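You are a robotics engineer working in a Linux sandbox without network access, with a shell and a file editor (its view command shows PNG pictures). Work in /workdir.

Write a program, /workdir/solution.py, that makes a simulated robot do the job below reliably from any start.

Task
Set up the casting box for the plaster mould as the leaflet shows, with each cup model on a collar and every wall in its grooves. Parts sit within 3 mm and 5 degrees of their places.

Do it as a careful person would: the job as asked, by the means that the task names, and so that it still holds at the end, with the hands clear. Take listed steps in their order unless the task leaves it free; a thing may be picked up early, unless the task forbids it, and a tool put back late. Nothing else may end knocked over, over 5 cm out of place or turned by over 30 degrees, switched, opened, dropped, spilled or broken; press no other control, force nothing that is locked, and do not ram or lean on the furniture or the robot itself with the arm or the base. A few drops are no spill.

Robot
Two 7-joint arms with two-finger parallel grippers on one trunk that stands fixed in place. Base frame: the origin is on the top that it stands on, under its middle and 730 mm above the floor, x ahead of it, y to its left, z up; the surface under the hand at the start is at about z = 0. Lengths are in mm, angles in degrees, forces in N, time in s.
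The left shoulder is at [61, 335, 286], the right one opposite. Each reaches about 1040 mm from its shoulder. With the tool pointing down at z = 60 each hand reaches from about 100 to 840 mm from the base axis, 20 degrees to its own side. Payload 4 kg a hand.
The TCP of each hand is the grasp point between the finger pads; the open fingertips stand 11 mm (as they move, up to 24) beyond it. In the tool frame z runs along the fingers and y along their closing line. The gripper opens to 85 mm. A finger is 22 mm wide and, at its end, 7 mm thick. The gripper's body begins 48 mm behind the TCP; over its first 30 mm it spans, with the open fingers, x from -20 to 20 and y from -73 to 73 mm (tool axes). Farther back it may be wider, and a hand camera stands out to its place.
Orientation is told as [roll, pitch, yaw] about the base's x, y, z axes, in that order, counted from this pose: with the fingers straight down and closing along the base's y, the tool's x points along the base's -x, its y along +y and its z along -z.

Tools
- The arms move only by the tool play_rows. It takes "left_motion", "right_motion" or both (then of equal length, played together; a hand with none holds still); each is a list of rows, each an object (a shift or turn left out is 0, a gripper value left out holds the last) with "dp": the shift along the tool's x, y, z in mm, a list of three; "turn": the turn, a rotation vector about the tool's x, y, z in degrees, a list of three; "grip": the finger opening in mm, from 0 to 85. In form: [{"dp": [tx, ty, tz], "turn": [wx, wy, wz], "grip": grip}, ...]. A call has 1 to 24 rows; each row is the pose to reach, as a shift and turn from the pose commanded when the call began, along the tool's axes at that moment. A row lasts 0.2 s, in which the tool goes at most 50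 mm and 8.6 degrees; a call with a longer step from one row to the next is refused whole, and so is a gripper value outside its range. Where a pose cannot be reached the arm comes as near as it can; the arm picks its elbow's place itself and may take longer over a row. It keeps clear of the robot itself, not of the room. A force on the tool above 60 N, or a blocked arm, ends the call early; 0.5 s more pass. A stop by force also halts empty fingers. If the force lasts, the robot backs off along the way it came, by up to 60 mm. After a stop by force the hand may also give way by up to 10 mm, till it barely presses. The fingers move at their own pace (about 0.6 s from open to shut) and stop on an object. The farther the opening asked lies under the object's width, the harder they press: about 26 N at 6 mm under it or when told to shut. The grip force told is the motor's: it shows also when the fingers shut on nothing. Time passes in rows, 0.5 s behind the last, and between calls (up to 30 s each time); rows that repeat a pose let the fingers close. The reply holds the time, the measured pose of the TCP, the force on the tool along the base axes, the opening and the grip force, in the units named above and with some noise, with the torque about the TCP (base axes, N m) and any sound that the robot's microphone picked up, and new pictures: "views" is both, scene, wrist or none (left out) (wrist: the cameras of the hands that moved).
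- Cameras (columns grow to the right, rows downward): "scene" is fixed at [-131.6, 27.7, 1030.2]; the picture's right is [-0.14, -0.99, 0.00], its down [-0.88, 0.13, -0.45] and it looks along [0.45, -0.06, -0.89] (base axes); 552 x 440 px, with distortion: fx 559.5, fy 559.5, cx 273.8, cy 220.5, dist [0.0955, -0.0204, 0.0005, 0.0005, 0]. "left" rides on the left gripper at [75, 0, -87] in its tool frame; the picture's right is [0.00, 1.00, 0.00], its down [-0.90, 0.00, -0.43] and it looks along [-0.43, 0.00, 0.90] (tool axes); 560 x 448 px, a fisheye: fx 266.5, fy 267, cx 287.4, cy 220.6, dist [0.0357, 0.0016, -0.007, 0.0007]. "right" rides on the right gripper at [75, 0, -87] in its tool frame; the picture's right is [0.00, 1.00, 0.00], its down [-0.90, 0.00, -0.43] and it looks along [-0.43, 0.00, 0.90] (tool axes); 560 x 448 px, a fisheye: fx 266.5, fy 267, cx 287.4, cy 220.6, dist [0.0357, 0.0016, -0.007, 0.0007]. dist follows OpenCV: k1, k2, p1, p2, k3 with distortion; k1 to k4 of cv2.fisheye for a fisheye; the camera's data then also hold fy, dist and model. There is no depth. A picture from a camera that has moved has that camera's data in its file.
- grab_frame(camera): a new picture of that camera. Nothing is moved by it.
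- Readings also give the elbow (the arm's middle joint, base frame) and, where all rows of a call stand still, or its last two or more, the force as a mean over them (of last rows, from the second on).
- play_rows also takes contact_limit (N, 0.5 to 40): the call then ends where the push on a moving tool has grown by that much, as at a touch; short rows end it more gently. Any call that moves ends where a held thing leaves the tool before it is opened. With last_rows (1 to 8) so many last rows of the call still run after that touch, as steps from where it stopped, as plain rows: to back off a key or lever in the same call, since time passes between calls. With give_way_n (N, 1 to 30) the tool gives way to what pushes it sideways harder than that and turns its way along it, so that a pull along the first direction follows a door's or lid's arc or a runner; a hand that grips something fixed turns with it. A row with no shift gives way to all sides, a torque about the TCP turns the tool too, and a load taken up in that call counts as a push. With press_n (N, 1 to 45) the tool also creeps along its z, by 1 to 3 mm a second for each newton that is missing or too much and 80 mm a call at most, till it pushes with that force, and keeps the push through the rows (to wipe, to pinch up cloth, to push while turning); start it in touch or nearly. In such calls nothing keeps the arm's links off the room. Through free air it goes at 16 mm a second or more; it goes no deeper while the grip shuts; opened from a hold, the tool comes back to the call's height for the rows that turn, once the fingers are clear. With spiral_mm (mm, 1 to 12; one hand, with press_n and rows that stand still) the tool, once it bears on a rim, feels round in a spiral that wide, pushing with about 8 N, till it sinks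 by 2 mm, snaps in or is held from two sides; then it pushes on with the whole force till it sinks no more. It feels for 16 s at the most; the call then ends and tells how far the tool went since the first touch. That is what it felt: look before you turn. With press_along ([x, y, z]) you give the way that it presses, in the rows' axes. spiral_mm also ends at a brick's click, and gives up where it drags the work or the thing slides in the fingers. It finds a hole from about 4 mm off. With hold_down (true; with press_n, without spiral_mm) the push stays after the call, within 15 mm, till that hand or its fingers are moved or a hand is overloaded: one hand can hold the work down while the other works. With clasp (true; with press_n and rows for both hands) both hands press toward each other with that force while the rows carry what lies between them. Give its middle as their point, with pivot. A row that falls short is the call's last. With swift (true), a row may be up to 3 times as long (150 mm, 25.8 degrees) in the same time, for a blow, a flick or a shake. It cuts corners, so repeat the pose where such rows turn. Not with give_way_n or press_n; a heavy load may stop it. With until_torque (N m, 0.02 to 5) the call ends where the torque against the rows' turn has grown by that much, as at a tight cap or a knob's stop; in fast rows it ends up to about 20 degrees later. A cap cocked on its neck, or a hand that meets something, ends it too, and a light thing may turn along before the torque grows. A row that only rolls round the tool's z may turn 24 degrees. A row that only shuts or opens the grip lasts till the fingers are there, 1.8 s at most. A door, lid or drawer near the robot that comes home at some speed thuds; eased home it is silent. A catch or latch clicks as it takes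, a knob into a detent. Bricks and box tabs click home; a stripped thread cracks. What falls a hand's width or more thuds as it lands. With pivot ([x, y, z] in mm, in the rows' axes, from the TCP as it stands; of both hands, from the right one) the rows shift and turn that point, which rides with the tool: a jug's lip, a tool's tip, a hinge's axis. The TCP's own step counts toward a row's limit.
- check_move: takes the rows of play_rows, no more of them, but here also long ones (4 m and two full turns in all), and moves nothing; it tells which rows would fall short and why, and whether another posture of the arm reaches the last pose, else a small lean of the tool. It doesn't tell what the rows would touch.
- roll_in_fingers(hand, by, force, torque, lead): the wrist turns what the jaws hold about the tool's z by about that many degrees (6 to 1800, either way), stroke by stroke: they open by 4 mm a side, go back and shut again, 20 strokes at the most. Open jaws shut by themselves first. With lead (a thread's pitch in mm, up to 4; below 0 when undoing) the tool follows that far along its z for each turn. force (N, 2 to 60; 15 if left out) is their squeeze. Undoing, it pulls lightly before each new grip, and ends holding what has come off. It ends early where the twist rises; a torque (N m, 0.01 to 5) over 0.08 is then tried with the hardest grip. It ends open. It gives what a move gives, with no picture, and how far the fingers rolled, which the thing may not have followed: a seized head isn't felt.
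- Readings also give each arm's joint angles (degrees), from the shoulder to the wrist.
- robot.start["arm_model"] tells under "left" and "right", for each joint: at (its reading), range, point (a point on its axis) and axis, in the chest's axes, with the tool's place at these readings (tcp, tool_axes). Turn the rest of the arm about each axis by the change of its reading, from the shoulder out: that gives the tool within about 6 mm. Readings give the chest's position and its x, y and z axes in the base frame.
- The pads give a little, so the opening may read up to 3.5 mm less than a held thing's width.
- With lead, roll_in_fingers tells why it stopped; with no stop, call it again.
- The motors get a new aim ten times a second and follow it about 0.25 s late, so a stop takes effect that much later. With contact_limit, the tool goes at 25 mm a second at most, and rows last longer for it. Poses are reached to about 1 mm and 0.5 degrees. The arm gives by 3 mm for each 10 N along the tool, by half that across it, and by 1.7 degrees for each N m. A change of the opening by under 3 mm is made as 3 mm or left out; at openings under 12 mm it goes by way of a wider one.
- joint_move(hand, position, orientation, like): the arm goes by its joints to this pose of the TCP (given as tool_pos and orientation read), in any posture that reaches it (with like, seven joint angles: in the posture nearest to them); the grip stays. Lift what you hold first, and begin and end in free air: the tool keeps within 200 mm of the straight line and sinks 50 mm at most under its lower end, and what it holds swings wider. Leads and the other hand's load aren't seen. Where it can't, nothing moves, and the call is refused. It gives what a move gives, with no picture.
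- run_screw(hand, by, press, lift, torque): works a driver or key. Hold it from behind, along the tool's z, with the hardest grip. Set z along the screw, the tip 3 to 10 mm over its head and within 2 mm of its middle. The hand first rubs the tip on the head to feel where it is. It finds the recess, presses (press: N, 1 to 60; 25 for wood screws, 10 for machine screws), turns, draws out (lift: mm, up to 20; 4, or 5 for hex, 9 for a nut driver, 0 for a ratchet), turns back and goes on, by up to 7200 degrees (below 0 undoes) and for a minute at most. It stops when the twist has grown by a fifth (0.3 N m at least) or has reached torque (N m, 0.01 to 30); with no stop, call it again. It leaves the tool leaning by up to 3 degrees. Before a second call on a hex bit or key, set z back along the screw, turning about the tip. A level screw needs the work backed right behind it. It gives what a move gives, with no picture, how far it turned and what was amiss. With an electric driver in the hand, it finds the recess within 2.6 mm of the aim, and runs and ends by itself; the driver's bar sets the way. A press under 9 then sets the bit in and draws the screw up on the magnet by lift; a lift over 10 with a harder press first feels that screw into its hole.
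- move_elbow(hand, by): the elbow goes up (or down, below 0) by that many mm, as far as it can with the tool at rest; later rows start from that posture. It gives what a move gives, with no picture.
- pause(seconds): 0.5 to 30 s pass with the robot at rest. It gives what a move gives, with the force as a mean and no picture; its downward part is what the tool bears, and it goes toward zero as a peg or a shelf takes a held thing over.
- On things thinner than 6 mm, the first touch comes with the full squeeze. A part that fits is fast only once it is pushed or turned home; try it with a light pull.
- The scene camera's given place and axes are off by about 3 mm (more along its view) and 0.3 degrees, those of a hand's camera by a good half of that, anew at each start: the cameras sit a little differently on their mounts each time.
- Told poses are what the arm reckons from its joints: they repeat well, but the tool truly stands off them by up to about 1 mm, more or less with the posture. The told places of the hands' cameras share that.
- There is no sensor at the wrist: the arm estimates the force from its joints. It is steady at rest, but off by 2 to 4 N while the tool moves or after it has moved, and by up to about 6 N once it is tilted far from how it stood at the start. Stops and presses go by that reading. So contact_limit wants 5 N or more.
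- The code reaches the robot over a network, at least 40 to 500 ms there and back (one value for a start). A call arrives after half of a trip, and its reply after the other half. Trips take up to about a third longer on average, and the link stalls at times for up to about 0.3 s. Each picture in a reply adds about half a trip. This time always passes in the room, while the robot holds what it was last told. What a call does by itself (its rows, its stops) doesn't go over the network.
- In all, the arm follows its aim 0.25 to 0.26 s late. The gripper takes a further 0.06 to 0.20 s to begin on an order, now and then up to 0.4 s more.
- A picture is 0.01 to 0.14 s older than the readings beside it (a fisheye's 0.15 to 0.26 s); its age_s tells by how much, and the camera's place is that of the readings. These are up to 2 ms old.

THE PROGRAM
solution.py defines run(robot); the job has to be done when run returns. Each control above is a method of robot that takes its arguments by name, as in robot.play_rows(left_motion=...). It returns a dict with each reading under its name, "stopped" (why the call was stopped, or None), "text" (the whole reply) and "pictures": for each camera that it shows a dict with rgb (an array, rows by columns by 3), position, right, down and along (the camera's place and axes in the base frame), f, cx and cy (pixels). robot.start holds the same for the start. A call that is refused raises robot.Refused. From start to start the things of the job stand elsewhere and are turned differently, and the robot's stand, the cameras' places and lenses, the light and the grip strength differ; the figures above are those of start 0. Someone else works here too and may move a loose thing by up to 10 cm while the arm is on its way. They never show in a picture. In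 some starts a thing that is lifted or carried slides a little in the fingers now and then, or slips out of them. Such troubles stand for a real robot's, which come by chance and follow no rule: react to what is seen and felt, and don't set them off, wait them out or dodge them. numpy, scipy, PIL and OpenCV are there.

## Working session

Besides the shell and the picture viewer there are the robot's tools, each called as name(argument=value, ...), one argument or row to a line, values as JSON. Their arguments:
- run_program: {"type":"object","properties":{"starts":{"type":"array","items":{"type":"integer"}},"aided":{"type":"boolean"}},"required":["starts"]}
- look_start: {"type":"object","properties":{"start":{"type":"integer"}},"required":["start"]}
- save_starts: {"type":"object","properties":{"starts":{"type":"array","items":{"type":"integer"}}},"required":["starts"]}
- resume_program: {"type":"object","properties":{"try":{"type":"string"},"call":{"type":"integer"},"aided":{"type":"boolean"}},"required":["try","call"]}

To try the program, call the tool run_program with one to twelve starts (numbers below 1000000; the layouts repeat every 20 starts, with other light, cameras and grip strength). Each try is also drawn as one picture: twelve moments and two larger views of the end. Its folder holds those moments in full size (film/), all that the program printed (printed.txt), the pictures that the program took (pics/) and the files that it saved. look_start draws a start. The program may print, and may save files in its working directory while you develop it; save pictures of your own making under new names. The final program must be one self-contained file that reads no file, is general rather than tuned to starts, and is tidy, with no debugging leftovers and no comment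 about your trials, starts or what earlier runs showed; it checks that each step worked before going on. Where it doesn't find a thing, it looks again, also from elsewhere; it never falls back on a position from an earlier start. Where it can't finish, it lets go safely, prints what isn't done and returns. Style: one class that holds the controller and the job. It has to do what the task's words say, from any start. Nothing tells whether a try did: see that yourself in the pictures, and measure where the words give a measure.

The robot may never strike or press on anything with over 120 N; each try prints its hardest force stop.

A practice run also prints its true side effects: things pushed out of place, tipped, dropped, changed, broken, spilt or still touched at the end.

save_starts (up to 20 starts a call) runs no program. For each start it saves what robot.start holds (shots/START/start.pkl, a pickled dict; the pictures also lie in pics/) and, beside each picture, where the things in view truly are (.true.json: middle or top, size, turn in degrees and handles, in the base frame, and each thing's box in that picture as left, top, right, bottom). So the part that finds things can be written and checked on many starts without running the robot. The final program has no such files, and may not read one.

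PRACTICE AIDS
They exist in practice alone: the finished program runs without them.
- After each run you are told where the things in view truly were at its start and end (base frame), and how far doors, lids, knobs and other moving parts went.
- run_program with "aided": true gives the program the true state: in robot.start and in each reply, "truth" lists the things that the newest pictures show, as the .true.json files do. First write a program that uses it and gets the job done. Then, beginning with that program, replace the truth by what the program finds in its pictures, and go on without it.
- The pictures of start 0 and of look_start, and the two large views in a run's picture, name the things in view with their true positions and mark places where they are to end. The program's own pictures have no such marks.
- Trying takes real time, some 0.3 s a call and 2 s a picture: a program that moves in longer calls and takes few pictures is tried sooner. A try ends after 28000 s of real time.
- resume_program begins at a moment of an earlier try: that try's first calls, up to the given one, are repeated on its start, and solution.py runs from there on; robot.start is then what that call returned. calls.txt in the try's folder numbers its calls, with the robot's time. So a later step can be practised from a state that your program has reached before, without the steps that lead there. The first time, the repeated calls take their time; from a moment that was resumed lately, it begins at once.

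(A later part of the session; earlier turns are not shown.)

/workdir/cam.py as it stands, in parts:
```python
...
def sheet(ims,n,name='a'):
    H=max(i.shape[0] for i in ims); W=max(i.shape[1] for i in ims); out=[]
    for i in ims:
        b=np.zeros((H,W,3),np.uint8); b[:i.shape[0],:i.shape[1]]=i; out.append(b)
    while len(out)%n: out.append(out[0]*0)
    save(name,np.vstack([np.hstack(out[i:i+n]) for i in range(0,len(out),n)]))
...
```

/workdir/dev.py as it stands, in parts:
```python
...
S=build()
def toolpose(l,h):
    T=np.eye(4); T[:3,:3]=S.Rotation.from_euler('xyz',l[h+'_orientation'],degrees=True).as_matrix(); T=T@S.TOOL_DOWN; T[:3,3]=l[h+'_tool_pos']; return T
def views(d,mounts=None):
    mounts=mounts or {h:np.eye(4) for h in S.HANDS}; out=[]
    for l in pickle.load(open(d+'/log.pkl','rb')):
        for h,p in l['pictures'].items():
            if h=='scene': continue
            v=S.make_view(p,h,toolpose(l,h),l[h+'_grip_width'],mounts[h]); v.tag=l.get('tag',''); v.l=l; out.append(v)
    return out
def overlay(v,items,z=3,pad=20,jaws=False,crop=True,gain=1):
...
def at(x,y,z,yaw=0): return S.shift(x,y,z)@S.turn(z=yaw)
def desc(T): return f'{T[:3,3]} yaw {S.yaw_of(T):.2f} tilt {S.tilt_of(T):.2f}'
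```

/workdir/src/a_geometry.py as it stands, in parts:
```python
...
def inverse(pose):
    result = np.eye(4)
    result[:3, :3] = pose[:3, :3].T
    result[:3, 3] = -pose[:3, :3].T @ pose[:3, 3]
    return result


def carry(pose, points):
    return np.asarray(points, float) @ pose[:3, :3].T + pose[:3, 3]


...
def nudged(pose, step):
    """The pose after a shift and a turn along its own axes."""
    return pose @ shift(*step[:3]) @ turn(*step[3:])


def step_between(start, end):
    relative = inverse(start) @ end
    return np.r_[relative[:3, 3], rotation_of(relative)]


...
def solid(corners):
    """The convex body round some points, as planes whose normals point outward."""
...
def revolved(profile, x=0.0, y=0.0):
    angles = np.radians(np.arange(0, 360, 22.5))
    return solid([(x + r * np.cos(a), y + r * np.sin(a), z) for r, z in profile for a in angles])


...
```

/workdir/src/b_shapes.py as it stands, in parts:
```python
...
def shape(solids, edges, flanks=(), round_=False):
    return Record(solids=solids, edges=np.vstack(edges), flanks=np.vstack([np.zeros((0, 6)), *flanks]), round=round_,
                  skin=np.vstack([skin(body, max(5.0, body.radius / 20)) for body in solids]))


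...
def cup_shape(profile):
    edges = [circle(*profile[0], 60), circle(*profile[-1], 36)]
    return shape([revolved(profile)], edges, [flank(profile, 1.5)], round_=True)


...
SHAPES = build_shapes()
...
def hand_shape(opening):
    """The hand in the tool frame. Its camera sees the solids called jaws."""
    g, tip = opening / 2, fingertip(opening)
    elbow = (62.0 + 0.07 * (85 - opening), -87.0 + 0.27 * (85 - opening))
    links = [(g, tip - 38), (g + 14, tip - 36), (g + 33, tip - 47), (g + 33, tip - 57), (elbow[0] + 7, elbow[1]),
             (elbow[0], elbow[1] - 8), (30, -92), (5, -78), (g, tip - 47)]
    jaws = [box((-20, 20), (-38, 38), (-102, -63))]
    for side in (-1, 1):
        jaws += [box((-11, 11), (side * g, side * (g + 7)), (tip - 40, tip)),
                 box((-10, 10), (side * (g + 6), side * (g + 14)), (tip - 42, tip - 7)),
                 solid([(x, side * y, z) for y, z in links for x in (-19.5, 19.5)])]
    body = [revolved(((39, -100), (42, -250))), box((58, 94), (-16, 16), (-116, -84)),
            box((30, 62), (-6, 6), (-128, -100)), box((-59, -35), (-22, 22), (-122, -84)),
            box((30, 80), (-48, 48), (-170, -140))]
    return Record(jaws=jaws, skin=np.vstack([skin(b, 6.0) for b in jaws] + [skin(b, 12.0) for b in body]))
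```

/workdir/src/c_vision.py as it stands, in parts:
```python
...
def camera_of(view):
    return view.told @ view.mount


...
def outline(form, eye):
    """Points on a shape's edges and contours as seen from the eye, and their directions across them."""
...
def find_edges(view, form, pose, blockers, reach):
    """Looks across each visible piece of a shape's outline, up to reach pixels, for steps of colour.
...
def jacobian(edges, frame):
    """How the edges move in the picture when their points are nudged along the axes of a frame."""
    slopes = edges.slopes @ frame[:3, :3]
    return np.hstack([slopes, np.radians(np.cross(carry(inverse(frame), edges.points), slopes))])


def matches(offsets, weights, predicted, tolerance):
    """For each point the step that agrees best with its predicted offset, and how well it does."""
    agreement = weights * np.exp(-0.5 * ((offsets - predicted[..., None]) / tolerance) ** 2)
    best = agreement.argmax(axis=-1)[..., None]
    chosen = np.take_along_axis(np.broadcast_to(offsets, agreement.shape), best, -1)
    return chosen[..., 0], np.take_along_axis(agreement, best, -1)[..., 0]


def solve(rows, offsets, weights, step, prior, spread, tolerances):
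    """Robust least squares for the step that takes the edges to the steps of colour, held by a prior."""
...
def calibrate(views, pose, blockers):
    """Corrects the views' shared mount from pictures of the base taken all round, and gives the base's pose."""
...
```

View /workdir/view/a.png

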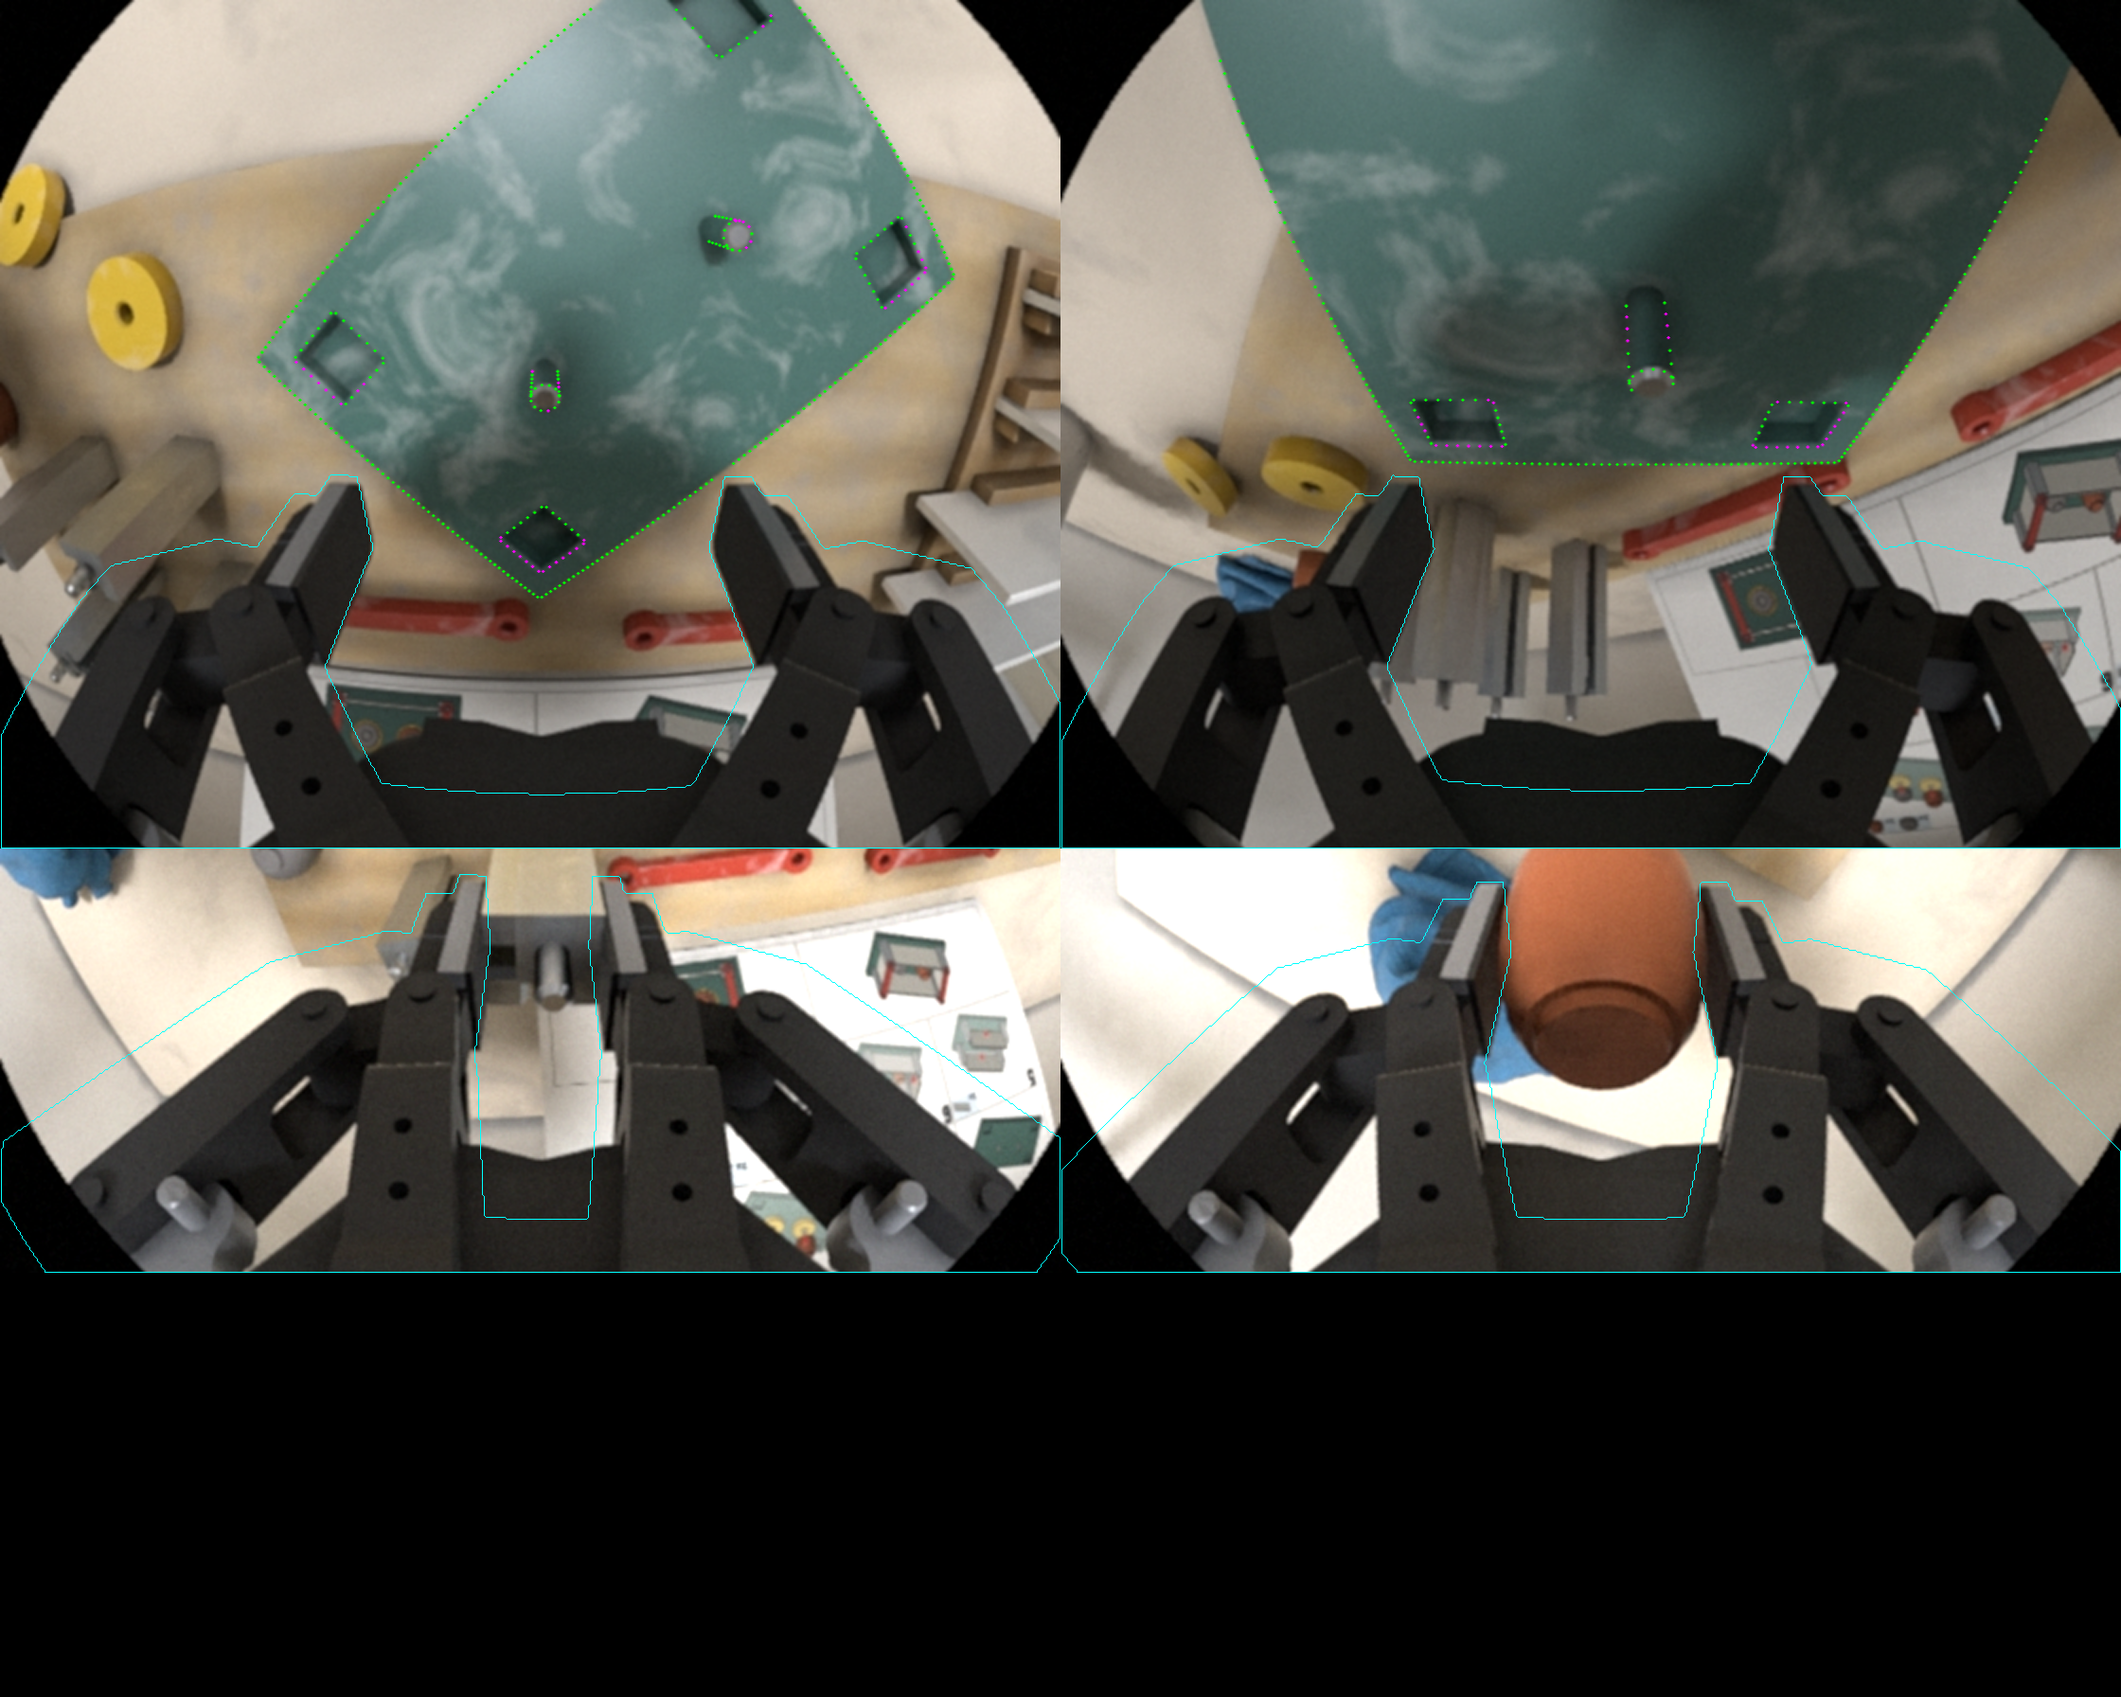

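```bash
cd /workdir && python3 - <<'E'
s=open('src/b_shapes.py').read()
a=s.index('    links = [(g, tip - 38)'); b=s.index('    body = [revolved(((39')
s=s[:a]+'''    outer = [(g + 3, tip - 39), (g + 14, tip - 38), (g + 33, tip - 49), (g + 33, tip - 57), (elbow[0] + 7, elbow[1]),
             (elbow[0], elbow[1] - 8), (30, -92)]
    inner = [(g + 1, tip - 46), (g + 16, tip - 46), (21, -80), (5, -80)]
    jaws = [box((-20, 20), (-24, 24), (-102, -50)), box((-20, 20), (-38, 38), (-102, -60))]
    for side in (-1, 1):
        jaws += [box((-11, 11), (side * g, side * (g + 7)), (tip - 40, tip)),
                 box((-9, 9), (side * (g + 6), side * (g + 14)), (tip - 42, tip - 7)),
                 solid([(x, side * y, z) for y, z in outer for x in (-14, 14)]),
                 solid([(x, side * y, z) for y, z in inner for x in (-20, 20)])]
'''+s[b:]
open('src/b_shapes.py','w').write(s)
E
cat > dims.py <<'E'
from dev import *
from scipy.spatial import cKDTree
I=np.eye(4)
def refine(kind,maker,params,groups,its=5,pspread=1.0,spread=(3,3,3,2,2,2)):
    """params: list of (name,get,set); groups: list of [pose,[(view,frame,blockers)]]"""
    p0=np.array([g() for _,g,_ in params]); n=len(params); G0=[g[0].copy() for g in groups]
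    for it in range(its):
        form=S.SHAPES[kind]=maker(); forms=[]
        for _,g,s in params:
            x=g(); s(x+0.02); forms.append(maker()); s(x)
        R=[];O=[];W=[]
        for k,(pose,sights) in enumerate(groups):
            for v,fr,bl in sights:
                T=fr@pose; e=S.find_edges(v,form,T,bl,4 if it<2 else 3)
                if not len(e.points): continue
                r=np.zeros((len(e.points),n+6*len(groups))); r[:,n+6*k:n+6*k+6]=S.jacobian(e,T)
                eye=S.carry(S.inverse(T),S.camera_of(v)[:3,3])
                for j,f in enumerate(forms):
                    Q=S.carry(T,S.outline(f,eye)[0]); d,i=cKDTree(Q).query(e.points); r[:,j]=((Q[i]-e.points)*e.slopes).sum(1)/0.02*(d<0.1)
                R.append(r);O.append(e.offsets);W.append(e.weights)
        R=np.vstack(R);O=np.vstack(O);W=np.vstack(W); p=np.array([g() for _,g,_ in params])
        prior=np.concatenate([p0-p]+[S.step_between(g[0],a) for g,a in zip(groups,G0)])
        st=S.solve(R,O,W,np.zeros(R.shape[1]),prior,[pspread]*n+list(spread)*len(groups),(2,1.3,0.9) if it<2 else (0.9,0.7))
        for (_,g,s),d in zip(params,st): s(g()+d)
        for k,g in enumerate(groups): g[0]=S.nudged(g[0],st[n+6*k:n+6*k+6])
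    S.SHAPES[kind]=maker()
    print(kind,{nm:round(float(g()),2) for nm,g,_ in params},'support',S.matches(O,W,R@st,1.0)[1].mean().round(2))
def P(rec,names): return [(n,(lambda n=n:getattr(rec,n)),(lambda x,n=n:setattr(rec,n,x))) for n in names.split()]
def prof(L,free):
    return [(f'{i}{"rz"[j]}',(lambda i=i,j=j:L[i][j]),(lambda x,i=i,j=j:L[i].__setitem__(j,x))) for i,j in free]
E
cat > t2.py <<'E'
from dims import *
V=views('runs/008_start18'); B=[v for v in V if v.tag=='base']; tag={v.tag:v for v in V}
T=S.calibrate(B,at(267,51,12,-47),[])
for rep in range(2):
    g=[[T,[(v,I,[]) for v in V if v.hand=='right' and (v.tag=='base' or v.tag in('collar high','collar near','post high','bar high','bar near'))]]]
    refine('base',S.base_shape,P(S.BASE,'length width top socket socket_x socket_y pin_x pin_radius pin_top'),g)
    T=S.calibrate(B,g[0][0],[]); print(desc(T),S.step_between(I,B[0].mount))
ims=[]
RP=[list(map(float,x)) for x in S.RED_PROFILE]; GP=[list(map(float,x)) for x in S.GREY_PROFILE]
for n,kind,maker,params,pose in (('collar','collar',S.collar_shape,P(S.COLLAR,'radius height hole'),at(264,-179,12)),
    ('post','post',S.post_shape,P(S.POST,'half height groove groove_depth pin pin_radius pin_top'),at(348,-166,12,-97)),
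    ('bar','tie bar',S.bar_shape,P(S.BAR,'hole_x hole end height half shaft_height'),at(447,-61,12,90)),
    ('red','red cup',lambda:S.cup_shape(RP),prof(RP,[(i,0) for i in range(8)]+[(7,1)]),at(316,-359,12)),
    ('grey','grey cup',lambda:S.cup_shape(GP),prof(GP,[(i,0) for i in range(8)]+[(7,1)]),at(392,-351,12))):
    si=[(tag[n+' '+k],I,[]) for k in ('high','near','at')]
    r=S.fit(kind,pose,si,(3,3,1,1,1,2),3); print(desc(r.pose),r.support)
    H=S.inverse(tag[n+' grip'].tool)@r.pose
    g=[[r.pose,si]]
    for k in ('side','side2','under'):
        v=tag[n+' '+k]; rt=toolpose(v.l,'right'); bl=[(rt,b) for b in S.hand_shape(round(v.l['right_grip_width'])).jaws]
        q=S.fit(kind,rt@H,[(v,I,bl)],(4,4,4,1,1,1),4); g.append([q.pose,[(v,I,bl)]])
    if n=='post': g[0][1]+= [(tag[k],I,[]) for k in ('collar high','collar near','bar high','bar near')]
    refine(kind,maker,params,g,spread=(2,2,2,0.5,0.5,1)); print(desc(g[0][0]))
    ims+=[cv2.resize(overlay(v,[(kind,gg[0],bl)],4,8),(330,330),interpolation=cv2.INTER_AREA) for gg in g[:3] for v,_,bl in gg[1][-2:]]
sheet(ims,6)
E
python3 t2.py
```

```text
base {'length': 250.1, 'width': 174.12, 'top': 17.9, 'socket': 27.31, 'socket_x': 97.4, 'socket_y': 59.53, 'pin_x': 41.03, 'pin_radius': 4.88, 'pin_top': 45.48} support 0.84
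[267.76  51.35  14.32] yaw -47.49 tilt 0.04 [ 0.59  3.45  3.36 -0.04  0.04 -0.12]
base {'length': 250.11, 'width': 174.16, 'top': 17.49, 'socket': 27.28, 'socket_x': 97.4, 'socket_y': 59.53, 'pin_x': 41.04, 'pin_radius': 4.88, 'pin_top': 45.04} support 0.84
[267.76  51.35  14.71] yaw -47.49 tilt 0.04 [ 0.6   3.44  3.35 -0.04  0.04 -0.12]
[ 263.56 -178.59   12.29] yaw 0.00 tilt 0.61 0.8032836444406917
collar {'radius': 27.98, 'height': 13.92, 'hole': 5.09} support 0.85
[ 263.53 -178.55   12.45] yaw 0.00 tilt 0.66
[ 348.91 -165.97    9.17] yaw -97.89 tilt 0.52 0.5848889008389994
post {'half': 13.0, 'height': 97.97, 'groove': 4.98, 'groove_depth': 6.95, 'pin': -2.02, 'pin_radius': 3.98, 'pin_top': 112.34} support 0.71
[ 348.39 -166.17   11.09] yaw -98.12 tilt 0.29
[447.11 -61.04  12.03] yaw 89.56 tilt 1.61 0.8723702620950781
tie bar {'hole_x': 62.0, 'hole': 4.43, 'end': 11.5, 'height': 13.07, 'half': 7.97, 'shaft_height': 12.5} support 0.84
[447.01 -61.05  11.81] yaw 89.55 tilt 1.94
[ 316.01 -357.98   12.55] yaw 0.01 tilt 1.13 0.6754137725538191
red cup {'0r': 23.77, '1r': 23.81, '2r': 23.19, '3r': 21.81, '4r': 19.45, '5r': 15.53, '6r': 13.15, '7r': 12.28, '7z': 50.87} support 0.85
[ 315.85 -357.75   12.24] yaw 0.00 tilt 0.97
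[ 391.54 -350.71   12.68] yaw 0.00 tilt 0.19 0.6659163068323944
grey cup {'0r': 24.03, '1r': 23.82, '2r': 23.26, '3r': 20.83, '4r': 17.76, '5r': 12.33, '6r': 9.0, '7r': 8.9, '7z': 39.97} support 0.78
[ 391.58 -350.68   12.75] yaw -0.00 tilt 0.21
```

View /workdir/view/a.png

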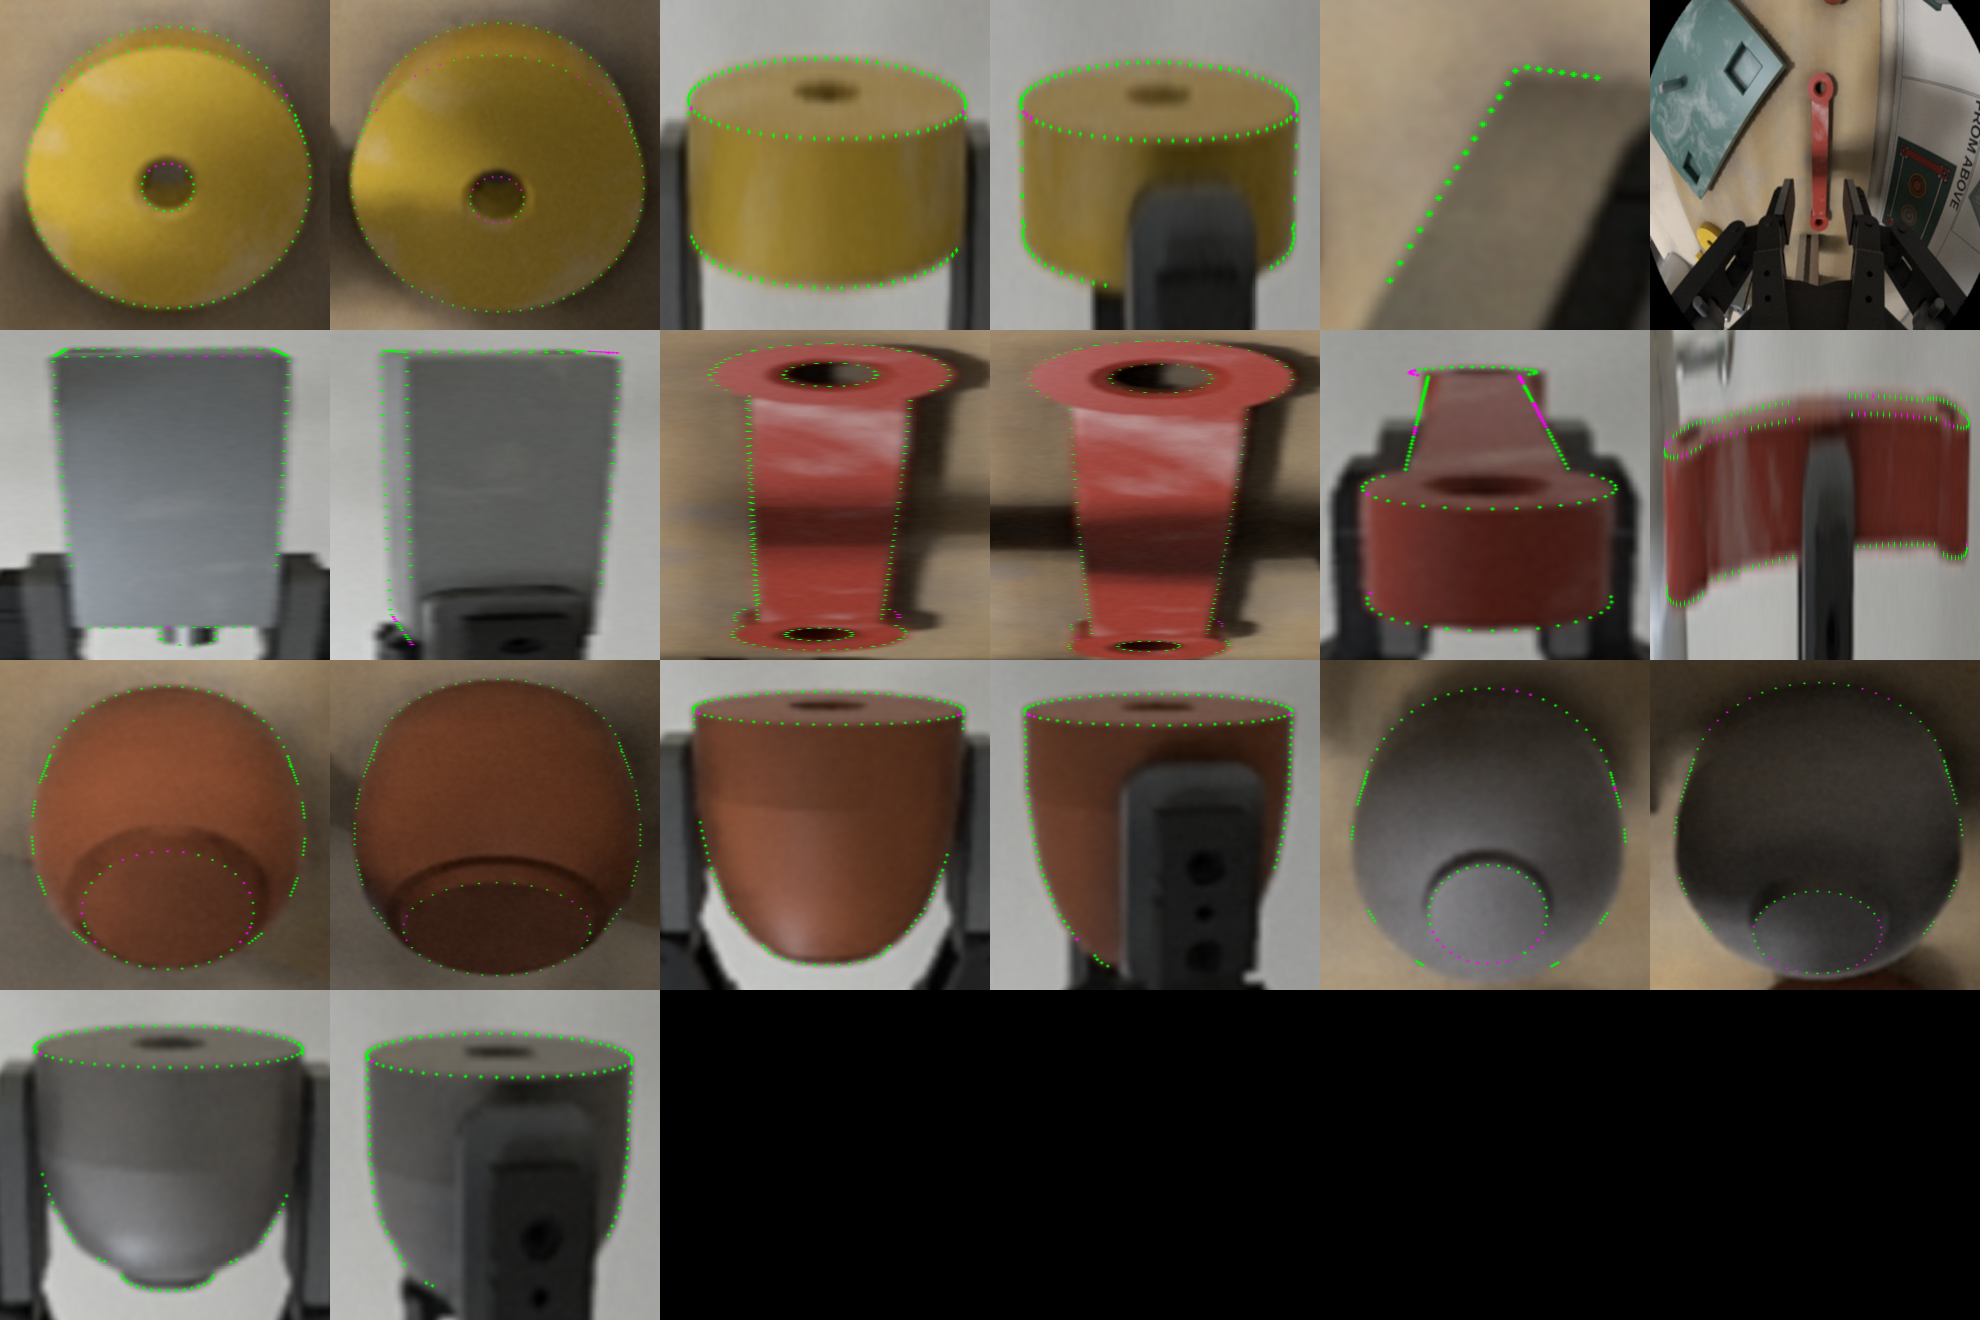

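```bash
cd /workdir && ls -la . src runs && cat src/a_geometry.py
```

```text
.:
total 80
drwxr-xr-x  8 agent agent 4096 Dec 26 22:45 .
drwxr-xr-x 22 root  root  4096 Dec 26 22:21 ..
-rw-r--r--  1 agent agent 3939 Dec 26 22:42 cam.py
-rw-r--r--  1 agent agent 2342 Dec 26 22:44 dev.py
-rw-r--r--  1 agent agent 1938 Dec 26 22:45 dims.py
-rw-r--r--  1 agent agent 1014 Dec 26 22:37 jm.py
-rw-r--r--  1 agent agent 1556 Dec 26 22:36 kin.py
-rw-r--r--  1 agent agent 2177 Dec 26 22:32 mv.py
drwxr-xr-x  2 agent agent 4096 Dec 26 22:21 pics
drwxr-xr-x 11 agent agent 4096 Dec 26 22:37 runs
-rw-r--r--  1 agent agent 1273 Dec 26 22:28 sheet.py
drwxr-xr-x 22 agent agent 4096 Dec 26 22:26 shots
-rw-r--r--  1 agent agent  568 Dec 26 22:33 showlog.py
-rw-r--r--  1 agent agent 6513 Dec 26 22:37 solution.py
drwxr-xr-x  2 agent agent 4096 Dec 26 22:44 src
drwxr-xr-x  3 agent agent 4096 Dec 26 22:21 start0
-rw-r--r--  1 agent agent  529 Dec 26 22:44 t1.py
-rw-r--r--  1 agent agent 1939 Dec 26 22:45 t2.py
drwxr-xr-x  2 agent agent 4096 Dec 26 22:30 view

runs:
total 44
drwxr-xr-x 11 agent agent 4096 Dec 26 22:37 .
drwxr-xr-x  8 agent agent 4096 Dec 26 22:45 ..
drwxr-xr-x  3 agent agent 4096 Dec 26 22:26 002_start1
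drwxr-xr-x  4 agent agent 4096 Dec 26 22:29 003_start0
drwxr-xr-x  4 agent agent 4096 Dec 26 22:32 004_start0
drwxr-xr-x  4 agent agent 4096 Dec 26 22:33 005_start0
drwxr-xr-x  4 agent agent 4096 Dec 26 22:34 006_start0
drwxr-xr-x  4 agent agent 4096 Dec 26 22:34 006_start3
drwxr-xr-x  4 agent agent 4096 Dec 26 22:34 006_start7
drwxr-xr-x  4 agent agent 4096 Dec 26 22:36 007_start0
drwxr-xr-x  4 agent agent 4096 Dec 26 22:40 008_start18

src:
total 36
drwxr-xr-x 2 agent agent 4096 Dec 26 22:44 .
drwxr-xr-x 8 agent agent 4096 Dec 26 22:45 ..
-rw-r--r-- 1 agent agent 4524 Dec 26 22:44 a_geometry.py
-rw-r--r-- 1 agent agent 7476 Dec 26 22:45 b_shapes.py
-rw-r--r-- 1 agent agent 9262 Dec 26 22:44 c_vision.py
"""Sets up the casting box: collars, cup models, corner posts, walls and tie bars, in the leaflet's order.

Every part is found by fitting a model of its edges to the pictures of the hand cameras. Poses are 4 x 4
matrices; lengths are in mm and angles in degrees. A part's frame lies in the middle of its underside.
"""
from functools import lru_cache
from itertools import product
from types import SimpleNamespace as Record

import cv2
import numpy as np
from scipy.ndimage import gaussian_filter1d
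from scipy.spatial import ConvexHull
from scipy.spatial.transform import Rotation

HANDS = ("left", "right")
UP = np.array([0.0, 0.0, 1.0])
TOOL_DOWN = np.diag([-1.0, 1.0, -1.0, 1.0])


# ---------------------------------------------------------------- poses and convex solids

def shift(x=0.0, y=0.0, z=0.0):
    pose = np.eye(4)
    pose[:3, 3] = x, y, z
    return pose


def turn(x=0.0, y=0.0, z=0.0):
    """The pose of a rotation vector."""
    pose = np.eye(4)
    pose[:3, :3] = cv2.Rodrigues(np.radians([x, y, z]))[0]
    return pose


def inverse(pose):
    result = np.eye(4)
    result[:3, :3] = pose[:3, :3].T
    result[:3, 3] = -pose[:3, :3].T @ pose[:3, 3]
    return result


def carry(pose, points):
    return np.asarray(points, float) @ pose[:3, :3].T + pose[:3, 3]


def rotation_of(pose):
    return Rotation.from_matrix(pose[:3, :3]).as_rotvec(degrees=True)


def nudged(pose, step):
    """The pose after a shift and a turn along its own axes."""
    return pose @ shift(*step[:3]) @ turn(*step[3:])


def step_between(start, end):
    relative = inverse(start) @ end
    return np.r_[relative[:3, 3], rotation_of(relative)]


def between(start, end, share):
    return nudged(start, share * step_between(start, end))


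def unit(vectors):
    return vectors / (np.linalg.norm(vectors, axis=-1, keepdims=True) + 1e-12)


def tilt_of(pose):
    return np.degrees(np.arccos(np.clip(pose[2, 2], -1, 1)))


def yaw_of(pose):
    return np.degrees(np.arctan2(pose[1, 0], pose[0, 0]))


def solid(corners):
    """The convex body round some points, as planes whose normals point outward."""
    corners = np.asarray(corners, float)
    planes = np.unique(ConvexHull(corners).equations.round(5), axis=0)
    middle = (corners.min(0) + corners.max(0)) / 2
    return Record(corners=corners, normals=planes[:, :3], offsets=planes[:, 3], middle=middle,
                  radius=np.linalg.norm(corners - middle, axis=1).max())


def box(xs, ys, zs):
    return solid(list(product(xs, ys, zs)))


def revolved(profile, x=0.0, y=0.0):
    angles = np.radians(np.arange(0, 360, 22.5))
    return solid([(x + r * np.cos(a), y + r * np.sin(a), z) for r, z in profile for a in angles])


def gap(body, points):
    """How far the points lie outside the solid; never too much, and below 0 inside it."""
    return (points @ body.normals.T + body.offsets).max(axis=-1)


def crosses(body, points, eye, margin):
    """Which sight lines from the points to the eye pass through the solid, grown by the margin."""
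    height = points @ body.normals.T + body.offsets - margin
    rise = (eye - points) @ body.normals.T
    share = -height / np.where(np.abs(rise) < 1e-9, 1e-9, rise)
    enters = np.where(rise < -1e-9, share, 0.0).max(axis=1)
    leaves = np.where(rise >= -1e-9, share, 1.0).min(axis=1)
    return np.maximum(enters, 0.0) < np.minimum(leaves, 1.0)


def skin(body, spacing):
    """Points spread over the surface of a solid."""
    low, high = body.corners.min(0), body.corners.max(0)
    axes = [np.linspace(a, b, int((b - a) / spacing) + 2) for a, b in zip(low, high)]
    points = np.stack(np.meshgrid(*axes), -1).reshape(-1, 3)
    heights = points @ body.normals.T + body.offsets
    depth = heights.max(axis=1)
    points = points - depth[:, None] * body.normals[heights.argmax(axis=1)]
    keep = (np.abs(depth) < 0.55 * spacing) & (gap(body, points) < 0.5)
    return np.vstack([body.corners, points[keep]])


def clearance(points, obstacles, enough=30.0):
    """The least distance from the points to the (pose, solid) obstacles, up to what is enough."""
    low, high = points.min(0), points.max(0)
    least = enough
    for pose, body in obstacles:
        middle = carry(pose, body.middle)
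        if np.linalg.norm(middle - np.clip(middle, low, high)) < body.radius + least:
            near = points[((points - middle) ** 2).sum(axis=1) < (body.radius + least) ** 2]
            if len(near):
                least = min(least, gap(body, carry(inverse(pose), near)).min())
    return least
```

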